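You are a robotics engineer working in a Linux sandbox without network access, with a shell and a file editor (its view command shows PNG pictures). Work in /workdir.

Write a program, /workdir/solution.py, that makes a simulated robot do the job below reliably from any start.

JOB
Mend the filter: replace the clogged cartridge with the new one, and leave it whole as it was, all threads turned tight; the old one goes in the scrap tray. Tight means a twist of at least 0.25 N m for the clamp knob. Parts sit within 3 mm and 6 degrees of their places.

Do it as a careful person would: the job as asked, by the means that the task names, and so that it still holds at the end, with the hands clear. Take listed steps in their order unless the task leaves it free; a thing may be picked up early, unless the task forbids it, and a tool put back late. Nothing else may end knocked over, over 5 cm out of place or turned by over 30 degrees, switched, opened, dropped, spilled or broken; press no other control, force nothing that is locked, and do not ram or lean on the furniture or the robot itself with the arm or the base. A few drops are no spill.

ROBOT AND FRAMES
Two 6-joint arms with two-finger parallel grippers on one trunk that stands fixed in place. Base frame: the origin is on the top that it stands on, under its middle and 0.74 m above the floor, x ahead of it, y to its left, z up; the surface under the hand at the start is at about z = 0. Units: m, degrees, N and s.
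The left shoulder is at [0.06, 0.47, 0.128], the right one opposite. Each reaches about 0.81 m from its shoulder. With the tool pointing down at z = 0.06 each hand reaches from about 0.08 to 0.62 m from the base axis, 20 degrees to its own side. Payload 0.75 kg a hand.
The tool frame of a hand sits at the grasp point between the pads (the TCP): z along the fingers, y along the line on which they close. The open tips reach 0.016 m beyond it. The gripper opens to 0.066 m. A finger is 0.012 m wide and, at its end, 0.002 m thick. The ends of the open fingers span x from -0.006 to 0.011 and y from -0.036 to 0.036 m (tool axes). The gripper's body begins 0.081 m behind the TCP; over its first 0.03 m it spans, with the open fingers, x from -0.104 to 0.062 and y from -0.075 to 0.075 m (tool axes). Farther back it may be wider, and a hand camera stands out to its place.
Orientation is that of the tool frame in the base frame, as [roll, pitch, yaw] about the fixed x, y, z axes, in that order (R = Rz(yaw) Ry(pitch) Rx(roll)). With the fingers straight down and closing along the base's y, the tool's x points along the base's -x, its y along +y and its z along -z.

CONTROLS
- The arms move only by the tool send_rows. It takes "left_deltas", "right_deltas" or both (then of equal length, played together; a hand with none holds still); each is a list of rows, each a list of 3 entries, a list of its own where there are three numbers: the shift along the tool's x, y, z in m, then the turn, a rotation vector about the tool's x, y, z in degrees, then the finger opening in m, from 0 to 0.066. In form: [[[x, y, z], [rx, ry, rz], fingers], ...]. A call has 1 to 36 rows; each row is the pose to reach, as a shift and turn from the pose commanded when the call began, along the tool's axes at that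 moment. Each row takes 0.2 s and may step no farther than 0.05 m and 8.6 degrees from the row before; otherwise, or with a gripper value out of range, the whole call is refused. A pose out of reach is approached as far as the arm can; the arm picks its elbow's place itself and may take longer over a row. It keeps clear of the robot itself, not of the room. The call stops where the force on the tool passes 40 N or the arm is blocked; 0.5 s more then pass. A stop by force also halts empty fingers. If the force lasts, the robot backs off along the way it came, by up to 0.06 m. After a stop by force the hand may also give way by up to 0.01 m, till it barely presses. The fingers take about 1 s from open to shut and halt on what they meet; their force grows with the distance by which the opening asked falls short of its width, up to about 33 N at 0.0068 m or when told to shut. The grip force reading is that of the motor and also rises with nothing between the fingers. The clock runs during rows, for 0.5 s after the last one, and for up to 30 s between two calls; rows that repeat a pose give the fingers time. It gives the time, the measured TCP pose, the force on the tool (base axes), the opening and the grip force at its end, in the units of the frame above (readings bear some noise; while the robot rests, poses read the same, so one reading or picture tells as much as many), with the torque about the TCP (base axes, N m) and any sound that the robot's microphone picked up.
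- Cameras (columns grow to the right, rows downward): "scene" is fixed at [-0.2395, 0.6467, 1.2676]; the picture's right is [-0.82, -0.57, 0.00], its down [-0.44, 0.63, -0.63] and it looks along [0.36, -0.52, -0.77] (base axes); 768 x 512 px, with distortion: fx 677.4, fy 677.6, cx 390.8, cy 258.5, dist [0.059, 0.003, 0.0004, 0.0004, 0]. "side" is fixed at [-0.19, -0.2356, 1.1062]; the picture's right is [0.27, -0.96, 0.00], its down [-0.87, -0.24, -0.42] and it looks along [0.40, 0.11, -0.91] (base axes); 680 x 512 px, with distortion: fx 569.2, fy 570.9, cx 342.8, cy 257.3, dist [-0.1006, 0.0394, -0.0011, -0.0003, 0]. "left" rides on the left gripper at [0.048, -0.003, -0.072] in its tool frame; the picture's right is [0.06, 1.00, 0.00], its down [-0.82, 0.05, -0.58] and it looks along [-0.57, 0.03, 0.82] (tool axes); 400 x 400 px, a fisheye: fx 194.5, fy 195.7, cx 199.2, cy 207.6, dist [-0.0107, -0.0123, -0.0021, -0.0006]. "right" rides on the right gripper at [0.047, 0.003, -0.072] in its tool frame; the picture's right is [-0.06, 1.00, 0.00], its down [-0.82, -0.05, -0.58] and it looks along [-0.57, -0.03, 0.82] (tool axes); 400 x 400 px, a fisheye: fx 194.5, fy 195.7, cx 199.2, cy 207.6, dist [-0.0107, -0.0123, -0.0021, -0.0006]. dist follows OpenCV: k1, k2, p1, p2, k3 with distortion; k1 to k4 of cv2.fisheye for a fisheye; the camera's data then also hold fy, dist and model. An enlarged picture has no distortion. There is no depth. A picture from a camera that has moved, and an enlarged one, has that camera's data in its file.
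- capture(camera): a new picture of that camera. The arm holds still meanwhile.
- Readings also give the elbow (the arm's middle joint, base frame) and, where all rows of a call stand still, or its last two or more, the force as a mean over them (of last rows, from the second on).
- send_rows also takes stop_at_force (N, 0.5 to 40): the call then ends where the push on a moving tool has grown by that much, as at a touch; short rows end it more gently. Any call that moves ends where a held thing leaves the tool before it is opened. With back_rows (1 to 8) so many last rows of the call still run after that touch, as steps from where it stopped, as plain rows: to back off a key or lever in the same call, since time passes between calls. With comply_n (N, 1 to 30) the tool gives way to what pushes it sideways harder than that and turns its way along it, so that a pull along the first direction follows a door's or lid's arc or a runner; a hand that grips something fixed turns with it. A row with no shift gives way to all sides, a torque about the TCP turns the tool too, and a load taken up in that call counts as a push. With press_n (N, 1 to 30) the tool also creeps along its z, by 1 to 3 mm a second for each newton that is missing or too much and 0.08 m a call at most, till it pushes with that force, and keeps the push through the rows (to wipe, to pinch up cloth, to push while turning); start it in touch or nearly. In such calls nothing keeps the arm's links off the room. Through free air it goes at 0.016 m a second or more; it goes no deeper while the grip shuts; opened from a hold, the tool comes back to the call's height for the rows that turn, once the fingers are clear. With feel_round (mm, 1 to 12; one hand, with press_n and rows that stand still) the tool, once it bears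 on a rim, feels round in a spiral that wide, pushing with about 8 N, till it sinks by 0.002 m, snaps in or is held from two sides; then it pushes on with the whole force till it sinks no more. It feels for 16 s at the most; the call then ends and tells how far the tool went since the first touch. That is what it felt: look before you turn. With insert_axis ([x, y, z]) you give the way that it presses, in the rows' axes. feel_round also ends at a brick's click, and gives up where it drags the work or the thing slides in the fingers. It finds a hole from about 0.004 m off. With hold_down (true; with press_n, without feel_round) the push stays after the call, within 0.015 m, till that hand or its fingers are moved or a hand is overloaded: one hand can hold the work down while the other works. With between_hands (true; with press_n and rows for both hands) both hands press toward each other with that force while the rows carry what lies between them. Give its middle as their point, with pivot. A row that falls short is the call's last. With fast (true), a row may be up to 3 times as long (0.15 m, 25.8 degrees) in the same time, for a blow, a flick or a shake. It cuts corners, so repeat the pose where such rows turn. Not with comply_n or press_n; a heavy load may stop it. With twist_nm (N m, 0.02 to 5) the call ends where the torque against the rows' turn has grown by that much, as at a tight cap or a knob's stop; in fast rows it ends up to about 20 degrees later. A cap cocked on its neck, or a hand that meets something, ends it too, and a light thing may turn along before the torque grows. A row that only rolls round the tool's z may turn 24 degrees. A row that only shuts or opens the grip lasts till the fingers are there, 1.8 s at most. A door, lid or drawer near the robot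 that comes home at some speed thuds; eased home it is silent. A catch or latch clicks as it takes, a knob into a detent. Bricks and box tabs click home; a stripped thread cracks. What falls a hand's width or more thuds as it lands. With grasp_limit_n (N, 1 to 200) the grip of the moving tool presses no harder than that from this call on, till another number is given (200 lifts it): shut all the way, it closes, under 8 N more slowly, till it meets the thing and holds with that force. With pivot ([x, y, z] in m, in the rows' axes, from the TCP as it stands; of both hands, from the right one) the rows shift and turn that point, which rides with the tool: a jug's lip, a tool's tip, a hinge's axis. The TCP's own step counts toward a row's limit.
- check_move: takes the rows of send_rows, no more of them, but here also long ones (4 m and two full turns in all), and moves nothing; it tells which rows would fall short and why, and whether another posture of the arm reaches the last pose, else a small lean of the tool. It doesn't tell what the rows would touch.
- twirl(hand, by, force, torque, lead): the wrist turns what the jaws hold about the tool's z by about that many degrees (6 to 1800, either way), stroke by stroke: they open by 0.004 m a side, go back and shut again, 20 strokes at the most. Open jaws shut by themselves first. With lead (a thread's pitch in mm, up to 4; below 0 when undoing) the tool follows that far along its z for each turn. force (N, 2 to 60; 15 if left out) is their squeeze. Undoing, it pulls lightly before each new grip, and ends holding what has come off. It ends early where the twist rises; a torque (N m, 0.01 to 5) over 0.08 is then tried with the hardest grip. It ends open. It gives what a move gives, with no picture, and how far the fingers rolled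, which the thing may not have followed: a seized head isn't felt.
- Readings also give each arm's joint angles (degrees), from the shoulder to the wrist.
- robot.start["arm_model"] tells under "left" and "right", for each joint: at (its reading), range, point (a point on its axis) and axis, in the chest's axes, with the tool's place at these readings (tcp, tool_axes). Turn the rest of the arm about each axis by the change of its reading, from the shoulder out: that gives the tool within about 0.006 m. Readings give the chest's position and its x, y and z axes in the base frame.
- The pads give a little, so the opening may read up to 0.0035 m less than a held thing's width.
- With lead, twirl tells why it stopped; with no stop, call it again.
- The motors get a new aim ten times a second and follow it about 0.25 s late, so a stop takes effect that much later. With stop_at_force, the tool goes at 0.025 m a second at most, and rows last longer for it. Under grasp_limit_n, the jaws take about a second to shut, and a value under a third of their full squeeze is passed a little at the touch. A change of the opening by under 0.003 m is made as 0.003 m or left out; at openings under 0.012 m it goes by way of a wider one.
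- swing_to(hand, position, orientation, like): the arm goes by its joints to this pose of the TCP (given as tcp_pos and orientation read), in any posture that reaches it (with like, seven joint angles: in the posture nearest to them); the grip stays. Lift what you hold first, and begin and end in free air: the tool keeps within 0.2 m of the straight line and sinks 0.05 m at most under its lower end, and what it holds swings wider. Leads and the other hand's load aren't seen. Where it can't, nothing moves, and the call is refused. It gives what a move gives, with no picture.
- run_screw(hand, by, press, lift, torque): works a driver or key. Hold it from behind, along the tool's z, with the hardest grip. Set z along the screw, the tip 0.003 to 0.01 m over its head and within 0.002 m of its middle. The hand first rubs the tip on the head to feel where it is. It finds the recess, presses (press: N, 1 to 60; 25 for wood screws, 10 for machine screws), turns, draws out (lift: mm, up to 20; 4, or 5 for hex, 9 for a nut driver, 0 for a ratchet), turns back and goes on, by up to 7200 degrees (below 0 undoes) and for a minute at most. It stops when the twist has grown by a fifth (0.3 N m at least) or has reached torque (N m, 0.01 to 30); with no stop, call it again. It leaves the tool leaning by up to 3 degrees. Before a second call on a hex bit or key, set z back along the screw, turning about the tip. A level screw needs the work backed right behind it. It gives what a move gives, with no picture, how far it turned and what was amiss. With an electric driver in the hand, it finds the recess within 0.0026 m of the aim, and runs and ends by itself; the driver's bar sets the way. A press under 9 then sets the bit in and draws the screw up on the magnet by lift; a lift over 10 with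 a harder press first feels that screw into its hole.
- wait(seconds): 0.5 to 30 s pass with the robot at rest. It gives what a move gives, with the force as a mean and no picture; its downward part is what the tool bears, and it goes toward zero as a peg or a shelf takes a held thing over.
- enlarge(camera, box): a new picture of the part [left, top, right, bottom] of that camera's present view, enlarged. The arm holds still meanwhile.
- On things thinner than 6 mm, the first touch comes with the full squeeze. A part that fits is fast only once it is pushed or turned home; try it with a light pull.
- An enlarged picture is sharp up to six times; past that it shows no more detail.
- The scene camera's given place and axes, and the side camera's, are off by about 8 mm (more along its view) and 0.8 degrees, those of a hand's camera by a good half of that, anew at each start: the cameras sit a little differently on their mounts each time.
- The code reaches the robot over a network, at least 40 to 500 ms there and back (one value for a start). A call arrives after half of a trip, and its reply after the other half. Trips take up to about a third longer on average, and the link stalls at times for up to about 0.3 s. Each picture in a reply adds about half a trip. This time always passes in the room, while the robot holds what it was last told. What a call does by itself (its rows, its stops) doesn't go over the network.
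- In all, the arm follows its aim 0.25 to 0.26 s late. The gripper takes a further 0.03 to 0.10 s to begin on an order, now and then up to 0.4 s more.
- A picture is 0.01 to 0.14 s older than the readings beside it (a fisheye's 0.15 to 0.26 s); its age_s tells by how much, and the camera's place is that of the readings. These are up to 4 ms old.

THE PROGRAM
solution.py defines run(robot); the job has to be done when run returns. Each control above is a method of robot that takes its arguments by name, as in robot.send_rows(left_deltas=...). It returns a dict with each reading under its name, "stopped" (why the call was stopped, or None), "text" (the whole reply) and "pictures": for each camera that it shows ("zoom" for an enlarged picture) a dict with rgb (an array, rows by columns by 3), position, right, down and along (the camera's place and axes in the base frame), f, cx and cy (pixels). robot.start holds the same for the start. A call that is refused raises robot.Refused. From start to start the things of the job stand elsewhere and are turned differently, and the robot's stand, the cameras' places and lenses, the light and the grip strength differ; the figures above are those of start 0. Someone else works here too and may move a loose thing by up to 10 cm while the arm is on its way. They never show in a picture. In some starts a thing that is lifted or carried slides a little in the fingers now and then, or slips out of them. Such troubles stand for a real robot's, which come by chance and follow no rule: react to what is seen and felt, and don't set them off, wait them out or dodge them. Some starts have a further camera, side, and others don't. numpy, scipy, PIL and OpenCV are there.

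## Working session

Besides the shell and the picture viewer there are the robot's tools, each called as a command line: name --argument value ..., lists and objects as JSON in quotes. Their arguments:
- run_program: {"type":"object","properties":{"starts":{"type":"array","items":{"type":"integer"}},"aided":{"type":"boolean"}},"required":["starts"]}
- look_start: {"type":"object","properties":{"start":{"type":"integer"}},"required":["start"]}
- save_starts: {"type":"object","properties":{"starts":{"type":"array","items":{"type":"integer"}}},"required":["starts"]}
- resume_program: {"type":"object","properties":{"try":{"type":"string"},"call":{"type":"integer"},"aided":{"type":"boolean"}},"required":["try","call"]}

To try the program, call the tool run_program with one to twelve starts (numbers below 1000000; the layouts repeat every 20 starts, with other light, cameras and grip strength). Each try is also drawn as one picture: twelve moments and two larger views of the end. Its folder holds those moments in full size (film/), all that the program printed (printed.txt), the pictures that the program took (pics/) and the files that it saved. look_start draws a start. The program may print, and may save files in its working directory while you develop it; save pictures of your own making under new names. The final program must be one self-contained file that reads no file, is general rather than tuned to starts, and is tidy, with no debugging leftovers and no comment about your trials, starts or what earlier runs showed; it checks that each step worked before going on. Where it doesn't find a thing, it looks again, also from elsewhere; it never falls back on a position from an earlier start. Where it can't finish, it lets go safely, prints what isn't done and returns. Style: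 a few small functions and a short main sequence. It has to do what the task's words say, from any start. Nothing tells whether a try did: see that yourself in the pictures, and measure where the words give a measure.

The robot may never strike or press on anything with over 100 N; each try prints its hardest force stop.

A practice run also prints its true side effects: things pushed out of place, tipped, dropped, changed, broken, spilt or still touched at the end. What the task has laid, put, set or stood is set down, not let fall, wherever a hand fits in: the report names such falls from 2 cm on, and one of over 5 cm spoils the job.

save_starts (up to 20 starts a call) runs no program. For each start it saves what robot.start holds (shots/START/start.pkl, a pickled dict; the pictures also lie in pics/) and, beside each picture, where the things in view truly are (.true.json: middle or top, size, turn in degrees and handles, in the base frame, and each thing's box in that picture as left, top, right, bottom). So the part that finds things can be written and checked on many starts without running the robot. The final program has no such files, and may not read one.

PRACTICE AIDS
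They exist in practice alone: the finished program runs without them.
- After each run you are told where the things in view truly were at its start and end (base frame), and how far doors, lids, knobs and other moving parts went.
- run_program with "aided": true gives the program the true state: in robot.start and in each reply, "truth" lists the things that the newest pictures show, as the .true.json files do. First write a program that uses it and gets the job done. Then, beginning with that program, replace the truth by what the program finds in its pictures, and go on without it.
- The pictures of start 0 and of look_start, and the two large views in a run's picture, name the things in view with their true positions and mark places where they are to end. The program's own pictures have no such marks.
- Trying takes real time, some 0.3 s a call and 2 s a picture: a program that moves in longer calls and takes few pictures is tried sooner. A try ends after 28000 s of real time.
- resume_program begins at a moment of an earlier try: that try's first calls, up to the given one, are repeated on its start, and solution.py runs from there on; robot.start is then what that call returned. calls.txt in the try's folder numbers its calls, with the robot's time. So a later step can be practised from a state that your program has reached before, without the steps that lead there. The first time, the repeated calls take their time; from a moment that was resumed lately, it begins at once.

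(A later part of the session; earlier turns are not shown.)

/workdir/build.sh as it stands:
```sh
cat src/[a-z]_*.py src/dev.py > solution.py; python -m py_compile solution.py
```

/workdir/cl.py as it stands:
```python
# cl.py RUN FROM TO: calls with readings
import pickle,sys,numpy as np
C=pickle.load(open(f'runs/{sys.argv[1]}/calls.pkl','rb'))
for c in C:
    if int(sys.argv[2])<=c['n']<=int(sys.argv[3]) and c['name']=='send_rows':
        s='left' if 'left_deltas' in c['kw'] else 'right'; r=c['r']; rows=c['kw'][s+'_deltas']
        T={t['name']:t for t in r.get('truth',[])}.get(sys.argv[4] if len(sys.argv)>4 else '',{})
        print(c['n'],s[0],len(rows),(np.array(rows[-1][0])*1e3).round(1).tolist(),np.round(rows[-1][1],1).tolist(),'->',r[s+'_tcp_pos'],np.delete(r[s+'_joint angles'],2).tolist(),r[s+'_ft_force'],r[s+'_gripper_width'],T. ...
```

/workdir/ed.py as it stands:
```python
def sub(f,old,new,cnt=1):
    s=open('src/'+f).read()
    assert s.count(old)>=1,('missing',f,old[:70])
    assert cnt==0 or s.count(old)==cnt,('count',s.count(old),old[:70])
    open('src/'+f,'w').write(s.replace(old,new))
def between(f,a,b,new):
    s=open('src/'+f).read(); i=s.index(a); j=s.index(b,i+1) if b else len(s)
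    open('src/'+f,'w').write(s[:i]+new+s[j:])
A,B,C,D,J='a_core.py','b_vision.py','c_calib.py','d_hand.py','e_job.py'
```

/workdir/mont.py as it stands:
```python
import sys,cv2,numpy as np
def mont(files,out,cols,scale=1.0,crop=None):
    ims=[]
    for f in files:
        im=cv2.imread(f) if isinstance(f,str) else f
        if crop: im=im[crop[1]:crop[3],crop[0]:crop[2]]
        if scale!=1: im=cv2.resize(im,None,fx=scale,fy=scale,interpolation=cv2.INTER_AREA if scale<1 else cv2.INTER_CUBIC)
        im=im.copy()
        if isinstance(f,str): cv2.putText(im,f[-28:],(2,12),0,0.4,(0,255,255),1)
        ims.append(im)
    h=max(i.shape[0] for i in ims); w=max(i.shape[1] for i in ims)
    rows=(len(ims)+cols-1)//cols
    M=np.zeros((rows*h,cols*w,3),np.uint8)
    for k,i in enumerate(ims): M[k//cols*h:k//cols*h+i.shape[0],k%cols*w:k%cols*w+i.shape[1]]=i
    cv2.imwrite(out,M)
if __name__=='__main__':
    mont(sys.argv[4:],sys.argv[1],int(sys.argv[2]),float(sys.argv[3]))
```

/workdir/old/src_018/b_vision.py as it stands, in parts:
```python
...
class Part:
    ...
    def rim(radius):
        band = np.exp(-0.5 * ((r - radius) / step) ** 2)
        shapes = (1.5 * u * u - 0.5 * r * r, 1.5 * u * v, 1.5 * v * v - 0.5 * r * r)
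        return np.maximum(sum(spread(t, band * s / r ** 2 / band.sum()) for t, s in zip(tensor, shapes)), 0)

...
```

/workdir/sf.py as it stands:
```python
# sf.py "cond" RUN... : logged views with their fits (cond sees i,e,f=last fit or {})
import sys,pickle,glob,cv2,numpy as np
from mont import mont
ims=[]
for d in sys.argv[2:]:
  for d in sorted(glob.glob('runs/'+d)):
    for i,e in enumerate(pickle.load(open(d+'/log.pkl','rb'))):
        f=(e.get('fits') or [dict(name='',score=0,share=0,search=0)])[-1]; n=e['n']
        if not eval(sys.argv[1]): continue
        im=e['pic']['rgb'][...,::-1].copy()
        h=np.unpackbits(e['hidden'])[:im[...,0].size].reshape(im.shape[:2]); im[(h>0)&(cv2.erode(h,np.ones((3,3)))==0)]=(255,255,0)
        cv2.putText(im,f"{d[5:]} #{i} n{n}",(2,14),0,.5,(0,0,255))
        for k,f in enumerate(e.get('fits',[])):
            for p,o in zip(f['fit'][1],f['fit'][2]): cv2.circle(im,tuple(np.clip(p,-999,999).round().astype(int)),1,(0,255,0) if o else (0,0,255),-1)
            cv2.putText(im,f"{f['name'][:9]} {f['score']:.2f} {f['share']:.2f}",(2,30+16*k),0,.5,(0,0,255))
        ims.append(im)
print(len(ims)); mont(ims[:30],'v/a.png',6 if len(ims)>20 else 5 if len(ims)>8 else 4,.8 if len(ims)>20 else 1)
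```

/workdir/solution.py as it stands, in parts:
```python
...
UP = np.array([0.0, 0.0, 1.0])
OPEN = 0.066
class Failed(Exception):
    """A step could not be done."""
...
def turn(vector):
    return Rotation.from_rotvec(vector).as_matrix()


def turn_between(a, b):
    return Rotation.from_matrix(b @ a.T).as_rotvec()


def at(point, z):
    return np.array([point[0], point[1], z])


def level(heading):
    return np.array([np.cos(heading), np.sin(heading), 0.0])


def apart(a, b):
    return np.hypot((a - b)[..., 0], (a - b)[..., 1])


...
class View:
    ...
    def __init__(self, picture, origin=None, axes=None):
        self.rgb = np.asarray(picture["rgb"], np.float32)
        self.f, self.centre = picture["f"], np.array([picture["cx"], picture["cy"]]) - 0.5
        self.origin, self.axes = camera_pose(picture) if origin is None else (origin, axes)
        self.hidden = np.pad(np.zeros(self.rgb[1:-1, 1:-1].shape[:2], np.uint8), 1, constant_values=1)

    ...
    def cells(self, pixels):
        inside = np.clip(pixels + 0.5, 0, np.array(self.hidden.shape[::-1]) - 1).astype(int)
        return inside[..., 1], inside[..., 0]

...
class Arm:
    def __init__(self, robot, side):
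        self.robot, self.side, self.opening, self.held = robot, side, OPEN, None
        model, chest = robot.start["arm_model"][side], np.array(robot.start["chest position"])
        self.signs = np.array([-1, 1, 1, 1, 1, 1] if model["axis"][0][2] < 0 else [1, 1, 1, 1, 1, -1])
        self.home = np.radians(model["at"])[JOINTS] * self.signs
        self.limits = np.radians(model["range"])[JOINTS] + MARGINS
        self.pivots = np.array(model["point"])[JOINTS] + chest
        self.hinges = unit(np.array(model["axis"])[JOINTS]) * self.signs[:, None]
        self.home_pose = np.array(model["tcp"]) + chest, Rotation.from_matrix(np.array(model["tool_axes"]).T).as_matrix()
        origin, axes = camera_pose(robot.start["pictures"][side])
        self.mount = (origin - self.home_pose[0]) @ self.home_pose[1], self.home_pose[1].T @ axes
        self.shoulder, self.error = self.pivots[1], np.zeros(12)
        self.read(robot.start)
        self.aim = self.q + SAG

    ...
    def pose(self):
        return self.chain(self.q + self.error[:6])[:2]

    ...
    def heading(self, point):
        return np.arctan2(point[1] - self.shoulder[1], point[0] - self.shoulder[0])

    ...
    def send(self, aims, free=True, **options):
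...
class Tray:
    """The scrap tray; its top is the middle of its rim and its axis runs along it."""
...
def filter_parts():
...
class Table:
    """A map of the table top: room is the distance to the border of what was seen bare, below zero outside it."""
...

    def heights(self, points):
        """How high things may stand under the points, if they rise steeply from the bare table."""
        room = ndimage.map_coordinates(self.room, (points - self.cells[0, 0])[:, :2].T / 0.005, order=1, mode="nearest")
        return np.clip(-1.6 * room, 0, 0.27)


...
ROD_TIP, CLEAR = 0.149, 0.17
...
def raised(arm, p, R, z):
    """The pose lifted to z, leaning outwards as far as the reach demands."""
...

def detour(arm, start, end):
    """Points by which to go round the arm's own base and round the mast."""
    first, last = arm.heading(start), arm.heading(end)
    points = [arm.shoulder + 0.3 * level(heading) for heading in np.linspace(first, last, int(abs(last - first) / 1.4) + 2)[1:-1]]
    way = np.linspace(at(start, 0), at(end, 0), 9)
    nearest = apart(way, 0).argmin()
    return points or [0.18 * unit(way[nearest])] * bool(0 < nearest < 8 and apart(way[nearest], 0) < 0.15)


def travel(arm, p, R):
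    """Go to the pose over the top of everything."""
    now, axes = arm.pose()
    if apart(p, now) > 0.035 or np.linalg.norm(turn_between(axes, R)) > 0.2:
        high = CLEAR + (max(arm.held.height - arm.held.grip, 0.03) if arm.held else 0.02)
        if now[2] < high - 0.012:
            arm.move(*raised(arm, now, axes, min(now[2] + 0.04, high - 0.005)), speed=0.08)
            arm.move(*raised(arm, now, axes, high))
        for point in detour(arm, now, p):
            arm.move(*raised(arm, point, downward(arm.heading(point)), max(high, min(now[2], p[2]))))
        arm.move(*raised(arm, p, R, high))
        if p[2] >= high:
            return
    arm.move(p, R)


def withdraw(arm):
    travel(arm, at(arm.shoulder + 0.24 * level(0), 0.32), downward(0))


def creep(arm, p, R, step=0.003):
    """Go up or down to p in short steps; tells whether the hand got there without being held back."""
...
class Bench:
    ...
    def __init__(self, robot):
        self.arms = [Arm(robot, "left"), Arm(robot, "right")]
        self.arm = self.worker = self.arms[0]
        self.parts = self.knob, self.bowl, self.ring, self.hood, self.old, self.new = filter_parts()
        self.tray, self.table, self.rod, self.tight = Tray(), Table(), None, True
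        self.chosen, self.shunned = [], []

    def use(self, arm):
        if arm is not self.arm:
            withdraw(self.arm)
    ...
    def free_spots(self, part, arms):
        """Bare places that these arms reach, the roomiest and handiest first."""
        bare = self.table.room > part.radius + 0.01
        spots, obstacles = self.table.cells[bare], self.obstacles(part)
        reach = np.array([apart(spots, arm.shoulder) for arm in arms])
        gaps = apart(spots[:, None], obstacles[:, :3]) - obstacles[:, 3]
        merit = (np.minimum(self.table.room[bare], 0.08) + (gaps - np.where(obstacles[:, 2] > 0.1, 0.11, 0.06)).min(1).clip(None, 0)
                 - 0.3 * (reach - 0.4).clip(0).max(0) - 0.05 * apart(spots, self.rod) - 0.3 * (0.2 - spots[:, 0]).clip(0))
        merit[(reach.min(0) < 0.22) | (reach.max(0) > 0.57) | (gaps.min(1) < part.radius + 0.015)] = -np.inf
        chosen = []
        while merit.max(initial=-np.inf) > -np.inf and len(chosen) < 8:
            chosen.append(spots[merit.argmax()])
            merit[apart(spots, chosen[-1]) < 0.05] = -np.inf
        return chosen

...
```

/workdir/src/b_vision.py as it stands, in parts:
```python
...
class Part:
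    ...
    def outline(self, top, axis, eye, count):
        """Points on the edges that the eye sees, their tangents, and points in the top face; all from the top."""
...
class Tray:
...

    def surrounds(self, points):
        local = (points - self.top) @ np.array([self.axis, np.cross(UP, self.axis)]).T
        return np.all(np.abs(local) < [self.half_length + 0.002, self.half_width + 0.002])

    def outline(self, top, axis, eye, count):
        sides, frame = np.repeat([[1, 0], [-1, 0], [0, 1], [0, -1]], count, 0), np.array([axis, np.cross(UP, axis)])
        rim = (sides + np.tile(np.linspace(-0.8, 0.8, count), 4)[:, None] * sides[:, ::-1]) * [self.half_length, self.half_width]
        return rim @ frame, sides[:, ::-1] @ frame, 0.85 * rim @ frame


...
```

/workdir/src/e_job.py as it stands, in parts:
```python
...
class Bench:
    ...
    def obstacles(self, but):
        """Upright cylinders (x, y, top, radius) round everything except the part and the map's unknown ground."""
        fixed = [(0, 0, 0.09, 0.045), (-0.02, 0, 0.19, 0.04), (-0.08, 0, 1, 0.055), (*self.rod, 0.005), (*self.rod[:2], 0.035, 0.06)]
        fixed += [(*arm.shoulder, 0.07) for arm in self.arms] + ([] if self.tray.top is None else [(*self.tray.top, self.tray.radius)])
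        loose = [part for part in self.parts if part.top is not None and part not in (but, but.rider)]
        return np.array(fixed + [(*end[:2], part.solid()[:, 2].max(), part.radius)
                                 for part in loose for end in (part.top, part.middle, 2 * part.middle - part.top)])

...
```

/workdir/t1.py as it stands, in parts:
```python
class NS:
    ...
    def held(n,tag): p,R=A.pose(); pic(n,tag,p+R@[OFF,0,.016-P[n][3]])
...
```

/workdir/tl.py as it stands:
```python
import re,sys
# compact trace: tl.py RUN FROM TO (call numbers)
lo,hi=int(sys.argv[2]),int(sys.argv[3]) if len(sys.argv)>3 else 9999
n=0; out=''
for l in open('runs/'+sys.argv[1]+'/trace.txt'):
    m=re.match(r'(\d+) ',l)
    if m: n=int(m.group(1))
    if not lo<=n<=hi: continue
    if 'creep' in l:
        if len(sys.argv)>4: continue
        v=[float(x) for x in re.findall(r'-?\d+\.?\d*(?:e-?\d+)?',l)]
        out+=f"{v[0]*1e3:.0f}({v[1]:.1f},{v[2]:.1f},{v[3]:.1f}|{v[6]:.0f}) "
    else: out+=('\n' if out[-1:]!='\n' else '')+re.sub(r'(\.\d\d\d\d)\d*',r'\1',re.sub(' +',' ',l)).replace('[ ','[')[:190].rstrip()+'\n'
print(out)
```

View /workdir/v/a.png

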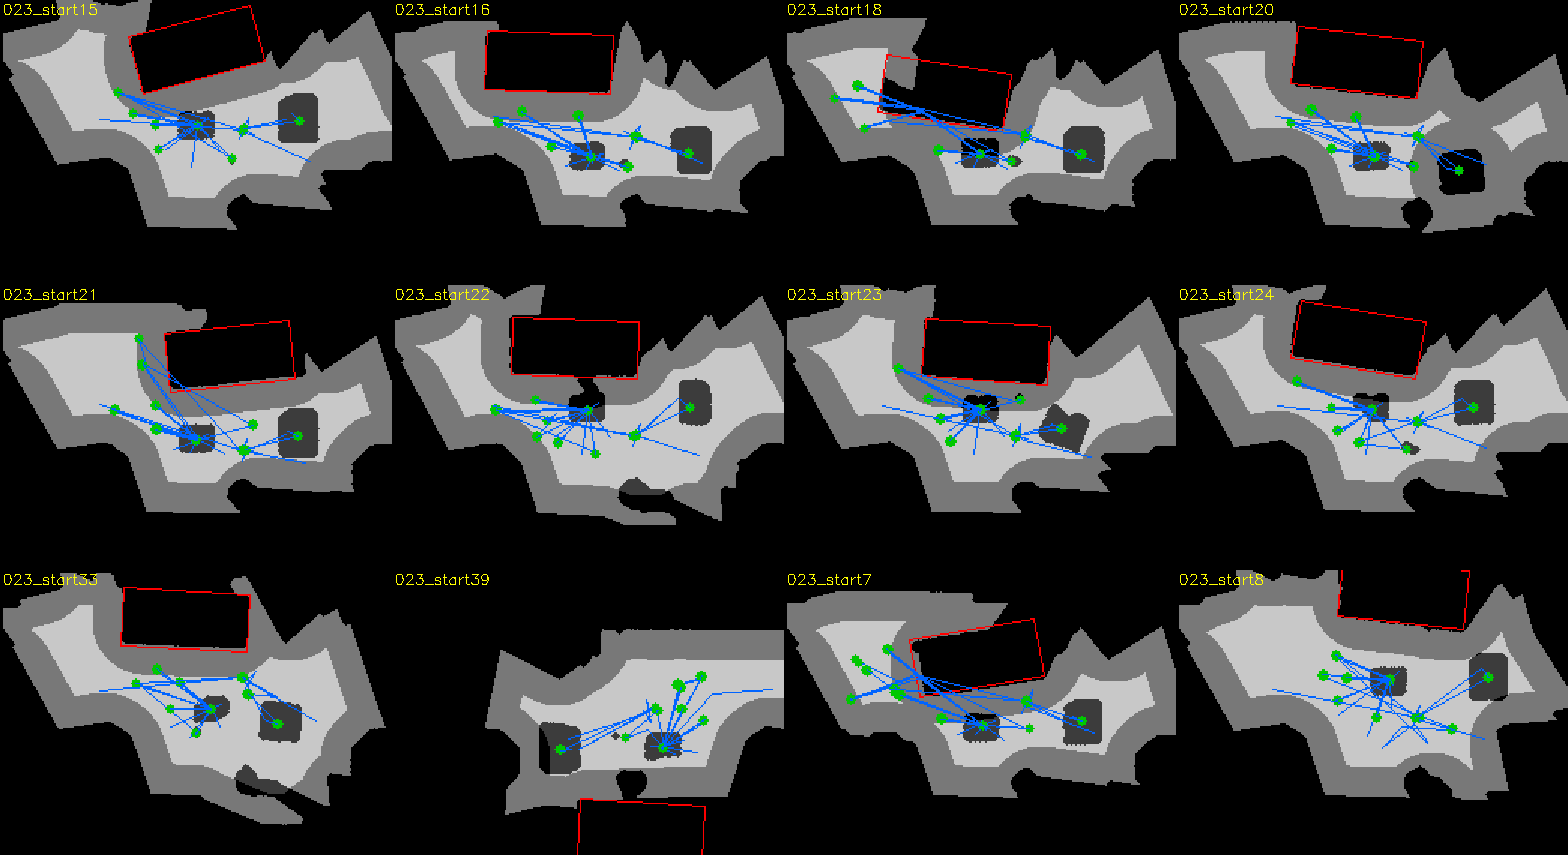

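```bash
cd /workdir && python3 - <<'E'
from ed import *
between(D,'def detour(','def withdraw','''def detour(arm, start, end):
    """A point, if one is needed, by which to go round the mast, the arm's base and what stands on the table."""
    def cost(via):
        way = np.vstack([np.linspace(a, b, 20) for a, b in zip([start, *via], [*via, end])])
        risk = ((0.16 - apart(way, 0)).clip(0) + (0.2 - apart(way, arm.shoulder)).clip(0)
                + 0.3 * (way[:, 2] < 0.29) * (0.05 - arm.table.room_at(way)).clip(0, 0.12))
        return apart(way[1:], way[:-1]) @ (1 + 130 * risk[1:]) + 0.05 * len(via)

    headings, z = np.linspace(arm.heading(start), arm.heading(end), 7), min(start[2], end[2])
    return min([[]] + [[at(arm.shoulder + r * level(h), z)] for h in headings for r in np.linspace(0.21, 0.45, 7)], key=cost)


def travel(arm, p, R):
    """Go to the pose over the top of the filter and the parts."""
    now, axes = arm.pose()
    if apart(p, now) > 0.035 or np.linalg.norm(turn_between(axes, R)) > 0.2:
        high = CLEAR + (max(arm.held.height - arm.held.grip, 0.03) if arm.held else 0.02)
        if now[2] < high - 0.012:
            arm.move(*raised(arm, now, axes, min(now[2] + 0.04, high - 0.005)), speed=0.08)
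            arm.move(*raised(arm, now, axes, high))
        over = raised(arm, p, R, high)
        for point in detour(arm, arm.pose()[0], over[0]):
            arm.move(*raised(arm, point, turn((arm.heading(point) - arm.heading(p)) * UP) @ R, point[2]))
        arm.move(*over)
        if p[2] >= high:
            return
    arm.move(p, R)


''')
between(B,'    def heights(',None,'''    def room_at(self, points):
        return ndimage.map_coordinates(self.room, (points - self.cells[0, 0])[:, :2].T / 0.005, order=1, mode="nearest")

    def heights(self, points):
        """How high things may stand under the points, if they rise steeply from the bare table."""
        return np.clip(-1.6 * self.room_at(points), 0, 0.27)
''')
sub(A,'''    def __init__(self, robot, side):
        self.robot, self.side, self.opening, self.held = robot, side, OPEN, None''','''    def __init__(self, robot, side, table):
        self.robot, self.side, self.table, self.opening, self.held = robot, side, table, OPEN, None''')
between(J,'        self.arms = [Arm','        self.chosen, self','''        self.tray, self.table, self.rod, self.tight = Tray(), Table(), None, True
        self.arms = [Arm(robot, side, self.table) for side in ("left", "right")]
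        self.arm = self.worker = self.arms[0]
        self.parts = self.knob, self.bowl, self.ring, self.hood, self.old, self.new = filter_parts()
''')
sub(J,'- 0.05 * apart(spots, self.rod) - 0.3 * (0.2 - spots[:, 0]).clip(0))','- 0.12 * apart(spots, self.rod) - 0.25 * (0.2 - spots[:, 0]).clip(0))')
E
cat > drop.py <<'E'

# ---- test harness: let the held part fall at a chance moment of a carry
_move=Arm.move; DR=dict(left=NDROPS,rng=None,plan=None)
def move(self,p,R,speed=0.15,free=True):
    b=SPY[1]; part=self.held
    if part and DR['rng'] is None:
        DR['rng']=np.random.default_rng(int(abs(b.rod[0])*1e8)); DR['plan']=[str(x) for x in DR['rng'].choice(PLAN,NDROPS,replace=False)]
    if part and TAG[0] in DR['plan'] and apart(p,self.pose()[0])>.08:
        DR['plan'].remove(TAG[0]); p0,R0=self.pose(); s=DR['rng'].uniform(.1,.9)
        _move(self,p0+s*(p-p0),R0@turn(DR['rng'].uniform(0,.2)*level(DR['rng'].uniform(0,6.3))))
        self.opening=OPEN; self.held=None; self.send([self.aim]*6); t=TRUTH.get({'bowl':'filter bowl'}.get(part.name,part.name),{})
        raise Failed(f"DROP {t.get('centre')} {t.get('tilt')}")
    _move(self,p,R,speed,free)
Arm.move=move
E
cat > bdrop.sh <<'E'
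# bdrop.sh N 'list of tags'
sh build.sh; echo "NDROPS=$1; PLAN=${2:-['put_aside clamp knob','put_aside bowl','put_aside strainer hood','put_aside clogged cartridge','put_on new cartridge','put_on strainer hood','put_on bowl','put_on clamp knob','put_in_tray clogged cartridge']}" >> solution.py; cat drop.py >> solution.py
E
sh bdrop.sh 2; python3 tl.py 023_start33 548 596 x | cut -c1-150 | head -30; python3 cl.py 023_start39 281 284 'strainer hood'| cut -c1-200
```

```text
549 close clogged cartridge 0.0374
choose True 0.0134 [0.1822 -0.1214 0.0651] [70.6 8.5 111.4 -0.9 59. 0.3]
550 send_rows STOPPED stopped in row 4 (right hand): the held thing left the tool; the commanded pose is now the measured one
550 MISHAP the clogged cartridge slipped from the fingers
558 #92 saw clogged cartridge [0.3151 -0.0288 0.0174] moved [37.8 1. -54.6] axis [0.97, -0.24, 0.01] tool [41.1 6.9 302.8] 0.76 0.77 T[0.282, -0.016, 
choose True 0.0012 [0.283 -0.021 0.025] [63.7 34.9 76.9 -1.3 67.9 -77.4]
561 #93 saw clogged cartridge [0.3169 -0.0256 0.0168] moved [1.8 3.3 -0.6] axis [0.97, -0.23, 0.02] tool [-35.4 3.7 57.6] 0.80 0.89 T[0.282, -0.016, 0
568 #94 saw clogged cartridge [0.3165 -0.0252 0.0165] moved [-0.3651 0.3837 -0.2421] axis [0.97, -0.23, 0.02] tool [-32.2 -0.8 49.8] 0.78 0.89 T[0.282
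573 close clogged cartridge 0.037
choose False -0.0234 [0.1855 -0.1198 0.0312] [69.9 13.1 112.3 -0.2 54.7 -68.6]
578 #95 saw clogged cartridge [0.2173 -0.1177 0.0644] moved [-0.2 1.4 -0.1] axis [1.0, 0.01, -0.0] tool [-33.1 0.1 7.8] 0.87 0.84 T[0.18, -0.119, 0.06
tray 0.8459 [0.1818 -0.1172 0.0344] [0.1 1. 0. ]
585 down clogged cartridge [-0.1 0.7 -1.5]
tray 0.9645 [0.1818 -0.1204 0.0349] [0.1 1. 0. ]
595 #99 saw clogged cartridge [0.1439 -0.1118 0.0232] moved [-37.3 -1.1 -48.8] axis [-1.0, -0.01, 0.02] tool [46.4 37.1 281.8] 0.75 0.82 T[0.18, -0.10
596 END 46.95

281 r 1 [0.0, 0.0, 0.0] [0.0, 0.0, 0.0] -> [0.3166, -0.1519, 0.0223] [50.4, 19.6, 104.6, 1.7, 54.9, 1.3] [1.1, -0.9, 2.5] 0.0437 [0.321, -0.155, 0.014] 0   
282 r 4 [-6.2, 2.0, -51.2] [-0.2, -1.4, -0.2] -> [0.3156, -0.1522, 0.0596] [50.5, 16.2, 101.7, 1.7, 61.7, 1.3] [-0.9, -0.9, -6.0] 0.0437 [0.32, -0.155, 0.051] 1   
283 r 9 [0.1, 4.0, -146.1] [-0.2, -0.5, -0.7] -> [0.3143, -0.153, 0.1262] [50.4, 11.0, 95.5, 1.9, 72.7, 1.3] [-1.5, -1.7, -1.1] 0.0 [0.314, -0.162, 0.014] 0  stopped in row 4 (right hand): 
284 r 1 [-4.2, 0.4, -8.1] [-0.0, -1.3, -0.0] -> [0.3157, -0.1513, 0.1287] [50.4, 11.0, 95.0, 1.9, 72.8, 1.3] [-3.1, -2.7, -3.7] 0.0 [0.314, -0.162, 0.014] 0   
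```

```bash
cd /workdir && python3 - <<'E'
from ed import *
sub(J,'''for arm in self.arms] + ([] if self.tray.top is None else [(*self.tray.top, self.tray.radius)])
''','''for arm in self.arms] + [(*point, 0.008) for point in self.tray.rim()]
''')
sub(B,'''    def surrounds(self''','''    def rim(self):
        return self.top + self.outline(self.top, self.axis, UP, 9)[0]

    def surrounds(self''')
E
sh bdrop.sh 2
```

```text
(no output)
```

run_program --starts '[7,18,21,25,26,28,29,32]' --aided true

```text
start 7: the program ran to its end; ended at 1608 s after 792 calls; force stops 0; side effects: filter bowl on the floor; picture: runs/024_start7/film.png
truly, at the start (base frame, m): new cartridge middle [0.178, -0.004, 0.036], turned -76.0 degrees; strainer hood middle [0.185, 0.15, 0.092], turned -90.0 degrees; filter bowl middle [0.185, 0.15, 0.082], turned -90.0 degrees; clamp knob middle [0.185, 0.15, 0.144], turned -90.0 degrees; clogged cartridge middle [0.185, 0.15, 0.066], turned -90.0 degrees; scrap tray top [0.195, -0.185, 0.004], turned -90.0 degrees; leaflet middle [0.407, 0.163, 0.133], turned -80.0 degrees; scrap tray middle [0.195, -0.185, 0.018], turned -90.0 degrees
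truly, at the end (base frame, m): new cartridge middle [0.185, 0.149, 0.066], turned -69.0 degrees; strainer hood middle [0.184, 0.15, 0.092], turned -135.0 degrees; spacer ring middle [0.184, 0.15, 0.115], turned -135.0 degrees; filter bowl middle [-0.136, 0.981, -0.711], turned -53.0 degrees; clamp knob middle [0.205, 0.289, 0.01], turned 82.0 degrees; clogged cartridge middle [0.435, 0.459, 0.036], turned -20.0 degrees; scrap tray top [0.195, -0.185, 0.004], turned -90.0 degrees; leaflet middle [0.409, 0.16, 0.133], turned -81.0 degrees; scrap tray middle [0.195, -0.185, 0.018], turned -90.0 degrees
329 put_on bowl MISHAP DROP [0.335, 0.558, 0.029] 90
357 put_on bowl MISHAP the bowl is not where it was
368 put_on bowl MISHAP the bowl is not where it was
535 put_on bowl MISHAP the bowl is not where it was
548 put_on bowl MISHAP the bowl is not where it was
561 put_on bowl MISHAP the bowl is not where it was
574 put_on bowl MISHAP the bowl is not where it was
Not finished, the filter is not put together again: the move fell short

start 18: the program ran to its end; ended at 823 s after 437 calls; force stops 0; side effects: filter knob on the floor; picture: runs/024_start18/film.png
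truly, at the start (base frame, m): new cartridge middle [0.16, 0.043, 0.036], turned 124.0 degrees; strainer hood middle [0.185, 0.15, 0.092], turned -90.0 degrees; filter bowl middle [0.185, 0.15, 0.082], turned -90.0 degrees; clamp knob middle [0.185, 0.15, 0.144], turned -90.0 degrees; clogged cartridge middle [0.185, 0.15, 0.066], turned -90.0 degrees; scrap tray top [0.195, -0.185, 0.004], turned -90.0 degrees; leaflet middle [0.39, 0.269, 0.133], turned -99.0 degrees; scrap tray middle [0.195, -0.185, 0.018], turned -90.0 degrees
truly, at the end (base frame, m): new cartridge middle [0.185, 0.149, 0.066], turned 132.0 degrees; strainer hood middle [0.185, 0.15, 0.092], turned -88.0 degrees; filter bowl middle [0.185, 0.149, 0.082], turned -89.0 degrees; clamp knob middle [-0.04, -0.338, -0.721], turned 124.0 degrees; clogged cartridge middle [0.062, 0.127, 0.036], turned -80.0 degrees; scrap tray top [0.195, -0.185, 0.004], turned -90.0 degrees; leaflet middle [0.39, 0.269, 0.133], turned -99.0 degrees; scrap tray middle [0.195, -0.185, 0.018], turned -90.0 degrees
130 put_aside clamp knob MISHAP DROP [0.114, 0.328, 0.01] 0
373 put_on clamp knob MISHAP DROP [-0.29, 0.378, -0.454] 66
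Not finished, the filter is not put together again: the move fell short

start 21: the program ran to its end; ended at 1212 s after 653 calls; force stops 0; side effects: filter knob on the floor; picture: runs/024_start21/film.png
truly, at the start (base frame, m): new cartridge middle [0.235, -0.041, 0.036], turned -127.0 degrees; strainer hood middle [0.185, 0.15, 0.092], turned -90.0 degrees; spacer ring middle [0.185, 0.15, 0.115], turned -90.0 degrees; filter bowl middle [0.185, 0.15, 0.082], turned -90.0 degrees; clamp knob middle [0.185, 0.15, 0.144], turned -90.0 degrees; clogged cartridge middle [0.185, 0.15, 0.066], turned -90.0 degrees; scrap tray top [0.195, -0.185, 0.004], turned -90.0 degrees; leaflet middle [0.463, 0.039, 0.133], turned -84.0 degrees; scrap tray middle [0.195, -0.185, 0.018], turned -90.0 degrees
truly, at the end (base frame, m): new cartridge middle [0.185, 0.149, 0.066], turned 61.0 degrees; strainer hood middle [0.186, 0.15, 0.092], turned -88.0 degrees; spacer ring middle [0.186, 0.15, 0.115], turned -88.0 degrees; filter bowl middle [0.185, 0.15, 0.082], turned -87.0 degrees; clamp knob middle [-0.553, 3.501, -0.721], turned -28.0 degrees; clogged cartridge middle [0.402, 0.328, 0.036], turned -43.0 degrees; scrap tray top [0.195, -0.185, 0.004], turned -90.0 degrees; scrap tray middle [0.195, -0.185, 0.018], turned -90.0 degrees
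231 put_on new cartridge MISHAP DROP [0.132, 0.031, 0.02] 90
242 put_on new cartridge MISHAP the new cartridge is not where it was
462 put_on clamp knob MISHAP DROP [0.581, 1.494, -0.712] 68
Not finished, the filter is not put together again: the move fell short

start 25: the program ran to its end; ended at 816 s after 533 calls; force stops 0; side effects: none; picture: runs/024_start25/film.png
truly, at the start (base frame, m): new cartridge middle [0.182, -0.02, 0.036], turned -154.0 degrees; strainer hood middle [0.185, 0.15, 0.092], turned -90.0 degrees; filter bowl middle [0.185, 0.15, 0.082], turned -90.0 degrees; clamp knob middle [0.185, 0.15, 0.144], turned -90.0 degrees; clogged cartridge middle [0.185, 0.15, 0.066], turned -90.0 degrees; scrap tray top [0.195, -0.185, 0.004], turned -90.0 degrees; leaflet middle [0.412, 0.126, 0.133], turned -110.0 degrees; scrap tray middle [0.195, -0.185, 0.018], turned -90.0 degrees
truly, at the end (base frame, m): new cartridge middle [0.185, 0.149, 0.066], turned -147.0 degrees; strainer hood middle [0.184, 0.15, 0.092], turned -85.0 degrees; spacer ring middle [0.184, 0.15, 0.115], turned -85.0 degrees; filter bowl middle [0.184, 0.15, 0.082], turned -90.0 degrees; clamp knob middle [0.185, 0.15, 0.144], turned 8.0 degrees; clogged cartridge middle [0.198, -0.18, 0.024], turned -95.0 degrees; scrap tray top [0.195, -0.185, 0.004], turned -90.0 degrees; leaflet middle [0.413, 0.126, 0.133], turned -110.0 degrees; scrap tray middle [0.195, -0.185, 0.018], turned -90.0 degrees
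122 put_aside clamp knob MISHAP DROP [0.309, 0.322, 0.01] 0
205 put_aside clogged cartridge MISHAP DROP [0.286, 0.212, 0.02] 90

start 26: the program ran to its end; ended at 730 s after 457 calls; force stops 0; side effects: none; picture: runs/024_start26/film.png
truly, at the start (base frame, m): new cartridge middle [0.211, -0.024, 0.036], turned -51.0 degrees; strainer hood middle [0.285, 0.15, 0.092], turned -90.0 degrees; filter bowl middle [0.285, 0.15, 0.082], turned -90.0 degrees; clamp knob middle [0.285, 0.15, 0.144], turned -90.0 degrees; clogged cartridge middle [0.285, 0.15, 0.066], turned -90.0 degrees; scrap tray top [0.232, -0.145, 0.004], turned -87.0 degrees; leaflet middle [0.454, 0.063, 0.133], turned -97.0 degrees
truly, at the end (base frame, m): new cartridge middle [0.169, 0.07, 0.02], turned 85.0 degrees; strainer hood middle [0.35, 0.347, 0.014], turned -58.0 degrees; spacer ring middle [0.349, 0.347, 0.037], turned -58.0 degrees; filter bowl middle [0.208, 0.283, 0.052], turned -87.0 degrees; clamp knob middle [0.289, 0.292, 0.01], turned 171.0 degrees; clogged cartridge middle [0.164, 0.165, 0.036], turned -116.0 degrees; scrap tray top [0.232, -0.145, 0.004], turned -87.0 degrees
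222 put_on new cartridge MISHAP the new cartridge slipped from the fingers
244 put_on new cartridge MISHAP DROP [0.2, 0.102, 0.02] 90
252 put_on new cartridge MISHAP the new cartridge is not where it was
264 put_on new cartridge MISHAP the move fell short
293 put_on new cartridge MISHAP the new cartridge slipped from the fingers
Not finished, the filter is not put together again: gave up on the new cartridge: the new cartridge slipped from the fingers

start 28: the program ran to its end; ended at 842 s after 572 calls; force stops 0; side effects: none; picture: runs/024_start28/film.png
truly, at the start (base frame, m): new cartridge middle [0.13, -0.026, 0.036], turned 33.0 degrees; strainer hood middle [0.335, 0.1, 0.092], turned -90.0 degrees; filter bowl middle [0.335, 0.1, 0.082], turned -90.0 degrees; clamp knob middle [0.335, 0.1, 0.144], turned -90.0 degrees; clogged cartridge middle [0.335, 0.1, 0.066], turned -90.0 degrees; scrap tray top [0.345, -0.235, 0.004], turned -90.0 degrees; scrap tray middle [0.345, -0.235, 0.018], turned -90.0 degrees; leaflet middle [0.621, 0.047, 0.133], turned -96.0 degrees
truly, at the end (base frame, m): new cartridge middle [0.336, 0.099, 0.066], turned 61.0 degrees; strainer hood middle [0.374, 0.223, 0.022], turned -58.0 degrees; spacer ring middle [0.514, 0.269, 0.013], turned 101.0 degrees; filter bowl middle [0.161, 0.176, 0.029], turned -119.0 degrees; clamp knob middle [0.275, 0.222, 0.01], turned -151.0 degrees; clogged cartridge middle [0.319, 0.29, 0.036], turned -72.0 degrees; scrap tray top [0.345, -0.235, 0.004], turned -90.0 degrees; scrap tray middle [0.345, -0.235, 0.018], turned -90.0 degrees
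176 put_aside bowl MISHAP DROP [0.161, 0.176, 0.029] 90
199 put_aside strainer hood MISHAP DROP [0.344, 0.171, 0.188] 8
Not finished, the filter is not put together again: gave up on the strainer hood: it does not stay in place

start 29: the program ran to its end; ended at 3085 s after 1472 calls; force stops 1, the hardest at 47 N; side effects: filter knob on the floor; picture: runs/024_start29/film.png
truly, at the start (base frame, m): new cartridge middle [0.176, 0.002, 0.036], turned 76.0 degrees; strainer hood middle [0.185, 0.15, 0.092], turned -90.0 degrees; spacer ring middle [0.185, 0.15, 0.115], turned -90.0 degrees; filter bowl middle [0.185, 0.15, 0.082], turned -90.0 degrees; clamp knob middle [0.185, 0.15, 0.144], turned -90.0 degrees; clogged cartridge middle [0.185, 0.15, 0.066], turned -90.0 degrees; scrap tray top [0.195, -0.185, 0.004], turned -90.0 degrees; leaflet middle [0.453, 0.24, 0.133], turned -79.0 degrees; scrap tray middle [0.195, -0.185, 0.018], turned -90.0 degrees
truly, at the end (base frame, m): new cartridge middle [0.185, 0.149, 0.066], turned 83.0 degrees; strainer hood middle [0.185, 0.15, 0.092], turned -45.0 degrees; spacer ring middle [0.185, 0.15, 0.115], turned -45.0 degrees; filter bowl middle [0.185, 0.151, 0.082], turned -90.0 degrees; clamp knob middle [-0.216, 0.842, -0.73], turned -32.0 degrees; clogged cartridge middle [0.297, 0.192, 0.036], turned -70.0 degrees; scrap tray top [0.195, -0.185, 0.004], turned -90.0 degrees; leaflet middle [0.485, 0.246, 0.133], turned -72.0 degrees; scrap tray middle [0.195, -0.185, 0.018], turned -90.0 degrees
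132 put_aside clamp knob MISHAP DROP [0.249, 0.584, 0.019] 90
379 put_on clamp knob MISHAP the hand cannot get at the clamp knob
485 put_on clamp knob MISHAP the left hand cannot reach [0.39  0.011 0.064]
587 put_on clamp knob MISHAP the left hand cannot reach [0.401 0.026 0.07 ]
689 put_on clamp knob MISHAP the left hand cannot reach [0.387 0.021 0.081]
796 put_on clamp knob MISHAP the left hand cannot reach [0.39  0.012 0.067]
902 put_on clamp knob MISHAP the clamp knob is not where it was
1008 put_on clamp knob MISHAP the clamp knob is not where it was
1114 put_on clamp knob MISHAP the left hand cannot reach [0.389 0.015 0.07 ]
1218 put_on clamp knob MISHAP the clamp knob is not where it was
1322 put_on clamp knob MISHAP the left hand cannot reach [0.389 0.014 0.067]
1440 put_on clamp knob MISHAP the clamp knob does not keep still
1453 put_on clamp knob MISHAP stopped in row 9 (left hand): the force on the tool passed its limit at 47 N (the readings
Not finished, the filter is not put together again: gave up on the clamp knob: stopped in row 9 (left hand): the force on the tool passed its limit at 47 N (the readings are from after the stop); the commanded pose is now the measured one

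start 32: the program ran to its end; ended at 1260 s after 707 calls; force stops 0; side effects: filter knob on the floor; picture: runs/024_start32/film.png
truly, at the start (base frame, m): new cartridge middle [0.138, 0.077, 0.036], turned 120.0 degrees; strainer hood middle [0.235, 0.1, 0.092], turned -90.0 degrees; spacer ring middle [0.235, 0.1, 0.115], turned -90.0 degrees; filter bowl middle [0.235, 0.1, 0.082], turned -90.0 degrees; clamp knob middle [0.235, 0.1, 0.144], turned -90.0 degrees; clogged cartridge middle [0.235, 0.1, 0.066], turned -90.0 degrees; scrap tray top [0.178, -0.104, 0.004], turned -34.0 degrees; scrap tray middle [0.178, -0.104, 0.018], turned -34.0 degrees; leaflet middle [0.554, 0.129, 0.133], turned -86.0 degrees
truly, at the end (base frame, m): new cartridge middle [0.236, 0.1, 0.066], turned -1.0 degrees; strainer hood middle [0.236, 0.1, 0.092], turned -99.0 degrees; spacer ring middle [0.236, 0.1, 0.115], turned -102.0 degrees; filter bowl middle [0.236, 0.1, 0.082], turned -92.0 degrees; clamp knob middle [-1.223, 2.162, -0.721], turned 115.0 degrees; clogged cartridge middle [0.36, 0.131, 0.036], turned -74.0 degrees; scrap tray top [0.178, -0.104, 0.004], turned -34.0 degrees
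129 put_aside clamp knob MISHAP DROP [0.003, 0.191, 0.019] 90
377 put_on new cartridge MISHAP the new cartridge slipped from the fingers
438 put_on new cartridge MISHAP the new cartridge is not where it was
593 put_on clamp knob MISHAP the clamp knob is not where it was
Not finished, the filter is not put together again: the clamp knob is nowhere to be seen
```

```bash
cd /workdir; python3 tl.py 024_start26 222 335 x | cut -c1-175 | grep -v STOPPED | sed 's/new cartridge/new/; s/moved \[[^]]*\]//; s/tool \[[^]]*\]//'
```

```text
222 MISHAP the new slipped from the fingers
230 #47 saw new [0.2099 -0.0199 0.0797]  axis [0.0, 0.02, 1.0]  0.86 0.78 T[0.212, -0.025, 0.036] 0
choose True 0.0184 [0.2099 -0.0199 0.0697] [-72.7 34.9 68.3 1.9 75.9 28.6]
233 #48 saw new [0.2096 -0.0216 0.0756]  axis [-0.0, 0.01, 1.0]  0.88 0.89 T[0.212, -0.025, 0.036] 0
237 #49 saw new [0.2096 -0.0217 0.0755]  axis [0.0, 0.01, 1.0]  0.85 0.94 T[0.212, -0.025, 0.036] 0
240 close new 0.0367
244 SOUND heard thud
244 MISHAP DROP [0.2, 0.102, 0.02] 90
249 #51 saw new [0.1997 0.1402 0.0192]  axis [0.05, 1.0, -0.01]  0.85 0.70 T[0.2, 0.102, 0.02] 90
choose True 0.0037 [0.1976 0.0969 0.0239] [-75. 42.2 73.3 -9.3 101. -17.4]
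252 #52 saw new [0.1996 0.139 0.0275]  axis [0.04, 1.0, -0.0]  0.42 0.52 T[0.2, 0.102, 0.02] 90
252 MISHAP the new is not where it was
259 #53 saw new [0.285 0.1644 0.1066]  axis [0.01, -0.37, 0.93]  0.00 0.28 T[0.2, 0.102, 0.02] 90
262 #55 saw new [0.1996 0.1401 0.0202]  axis [0.05, 1.0, -0.0]  0.76 0.72 T[0.2, 0.102, 0.02] 90
choose True -0.0024 [0.1977 0.0998 0.0278] [-75.8 49.7 64.2 -12.4 114.2 161.8]
264 MISHAP the move fell short
271 #56 saw new [0.2852 0.1643 0.0947]  axis [-0.0, -0.26, 0.97]  0.00 0.26 T[0.2, 0.102, 0.02] 90
274 #58 saw new [0.1999 0.1401 0.0201]  axis [0.05, 1.0, -0.0]  0.80 0.71 T[0.2, 0.102, 0.02] 90
choose True 0.0073 [0.1972 0.1032 0.0286] [-69.2 9.7 119.7 2. 34.8 -25.6]
277 #59 saw new [0.1994 0.1413 0.0214]  axis [0.05, 1.0, 0.0]  0.75 0.76 T[0.2, 0.102, 0.02] 90
279 #60 saw new [0.1994 0.1413 0.0213]  axis [0.05, 1.0, -0.0]  0.75 0.84 T[0.2, 0.102, 0.02] 90
292 close new 0.0373
choose True 0.0081 [0.1665 0.0692 0.0282] [-79.6 27.2 91.7 -8.4 71.8 115.7]
293 MISHAP the new slipped from the fingers
300 #61 saw new [0.2844 0.1652 0.1125]  axis [-0.26, -0.0, 0.97]  0.00 0.23 T[0.208, 0.093, 0.02] 90
303 #63 saw new [0.2102 0.1301 0.0196]  axis [0.11, 0.99, -0.0]  0.82 0.73 T[0.208, 0.093, 0.02] 90
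choose False 0.0029 [0.2059 0.0914 0.0277] [-68.7 19.2 103.7 1.8 56.2 -28.7]
306 #64 saw new [0.2101 0.1308 0.0206]  axis [0.11, 0.99, -0.01]  0.85 0.78 T[0.208, 0.093, 0.02] 90
309 #65 saw new [0.21 0.1307 0.0202]  axis [0.11, 0.99, -0.01]  0.85 0.87 T[0.208, 0.093, 0.02] 90
314 close new 0.0367
choose True 0.0075 [0.1623 0.0666 0.0251] [-74.8 24.2 96.2 3.4 64.2 -72.2]
319 #66 saw new [0.1942 0.0907 0.054 ]  axis [0.82, 0.57, 0.0]  0.83 0.89 T[0.166, 0.068, 0.052] 89
324 down new [0.5 -1.2 1.7]
choose True 0.0042 [0.1626 0.0675 0.027 ] [-75.5 20.7 101.3 1.8 57. -71.2]
329 #67 saw new [0.1875 0.0994 0.02 ]  axis [0.82, 0.57, -0.01]  0.80 0.72 T[0.16, 0.077, 0.019] 90
331 #68 saw new [0.1874 0.0995 0.02 ]  axis [0.82, 0.57, -0.01]  0.83 0.79 T[0.16, 0.077, 0.019] 90
```

```bash
cd /workdir && cat > tt.sh <<'E'
python3 tl.py $1 $2 $3 x | grep -v 'STOPPED' | sed 's/ cartridge//; s/moved \[[^]]*\] //; s/tool \[[^]]*\] //; s/strainer //; s/clamp //' | cut -c1-130
E
grep choose runs/024_start26/trace.txt | tail -8;  sh tt.sh 024_start28 200 340 | grep -v 'saw new\|saw clog'| head -40; python3 sf.py "(d[-2:]=='26' and i in (52,59,67)) or (d[-2:]=='28' and 'hood' in f['name'] and 200<n<325) or (d[-2:]=='t7' and 350<n<370) or (d[-2:]=='32' and (n==438 or 560<n<594)) or (d[-2:]=='21' and n==242)" '024_*'
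```

```text
choose True 0.004218 [0.1636 0.067  0.027 ] [-75.3  20.9 101.1   1.8  57.1 -71.3]
choose True 0.006977 [0.1632 0.0674 0.0245] [-74.5  25.3  94.7   3.8  66.4 -73.3]
choose True 0.004272 [0.1625 0.0673 0.027 ] [-75.5  20.8 101.3   1.8  57.1 -71.5]
choose True 0.007099 [0.1634 0.0679 0.0246] [-74.3  25.8  93.8   4.1  67.8 -73.3]
choose True 0.004668 [0.1624 0.0673 0.027 ] [-75.5  20.8 101.3   1.8  57.  -71.1]
choose True 0.006969 [0.1635 0.0671 0.0271] [-74.5  24.9  94.7   3.7  66.5 -73.3]
choose True 0.004265 [0.1625 0.068  0.027 ] [-75.5  20.7 101.4   1.8  57.  -70.9]
choose True 0.006087 [0.1682 0.0687 0.0246] [-75.6  25.7  94.   -0.3  67.4  70.5]

204 #47 saw spacer ring [0.3368 0.1023 0.1057] axis [0.01, 0.06, 1.0] 0.00 0.43 T[0.341, 0.171, 0.211] 8
215 #53 saw spacer ring [0.5172 0.2652 0.0132] axis [0.98, 0.18, -0.01] 0.86 0.84 T[0.341, 0.171, 0.211] 8
217 #54 saw hood [0.3164 0.1037 0.0984] axis [-0.02, -0.04, 1.0] 0.56 0.44 T[0.344, 0.171, 0.188] 8
220 #56 saw hood [0.3778 0.2355 -0.0012] axis [-0.01, -0.0, -1.0] 0.83 0.70 T[0.344, 0.171, 0.188] 8
220 ===== put_aside spacer ring
220 ===== put_aside clogged
choose True 0.0197 [0.3271 0.0956 0.092 ] [-55. 23.3 83.9 -2.8 71.4 -1.7]
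234 close clogged 0.0376
choose True 0.0197 [0.3101 0.2856 0.0591] [-37.1 1. 123.1 -3.2 55.1 -1.4]
246 down clogged [1.6 -1.3 1.4]
249 ===== put_on new
choose True 0.0193 [0.1224 -0.0264 0.0696] [-83.3 32.4 73. -2.8 73.1 -1.8]
260 close new 0.0376
289 slid new 0 [0. 0. -0.0456] 0.0013
293 ===== put_on hood
choose True 0.0123 [0.3838 0.2312 0.0167] [-36.8 45.3 69.2 -2.7 103. -1.9]
298 #64 saw hood [0.3773 0.2353 -0.0005] axis [0.01, -0.01, -1.0] 0.87 0.71 T[0.344, 0.171, 0.188] 8
301 #65 saw hood [0.3776 0.2354 -0.0007] axis [0.01, -0.01, -1.0] 0.88 0.81 T[0.344, 0.171, 0.188] 8
303 close hood 0.0439
choose True 0.0050 [0.3702 0.2242 0.0299] [-21.6 37.9 87. 33.3 91. -139.9]
308 #66 saw hood [0.3512 0.2133 0.0674] axis [-0.86, -0.51, -0.01] 0.86 0.91 T[0.37, 0.225, 0.069] 91
315 down hood [0.3 -0.5 -1.5]
choose True 0.0026 [0.3657 0.2212 0.031 ] [-39.6 17. 106.7 -2.8 54.7 67.7]
324 #67 saw hood [0.3497 0.2152 0.023 ] axis [-0.86, -0.51, -0.0] 0.58 0.85 T[0.368, 0.227, 0.023] 90
326 #68 saw hood [0.3496 0.2152 0.023 ] axis [-0.86, -0.51, -0.0] 0.58 0.90 T[0.368, 0.227, 0.023] 90
329 close hood 0.0439
choose True 0.0041 [0.3674 0.222 0.0306] [-39.7 18.2 105. -3.7 57.1 69.2]
331 #69 saw hood [0.354 0.2123 0.0616] axis [-0.86, -0.51, 0.0] 0.66 0.95 T[0.373, 0.224, 0.062] 90
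338 down hood [0.3 -1.1 -1.5]
choose True 0.0049 [0.3685 0.2199 0.031 ] [-39.5 17.5 106. -2.8 55. 68.1]

21
```

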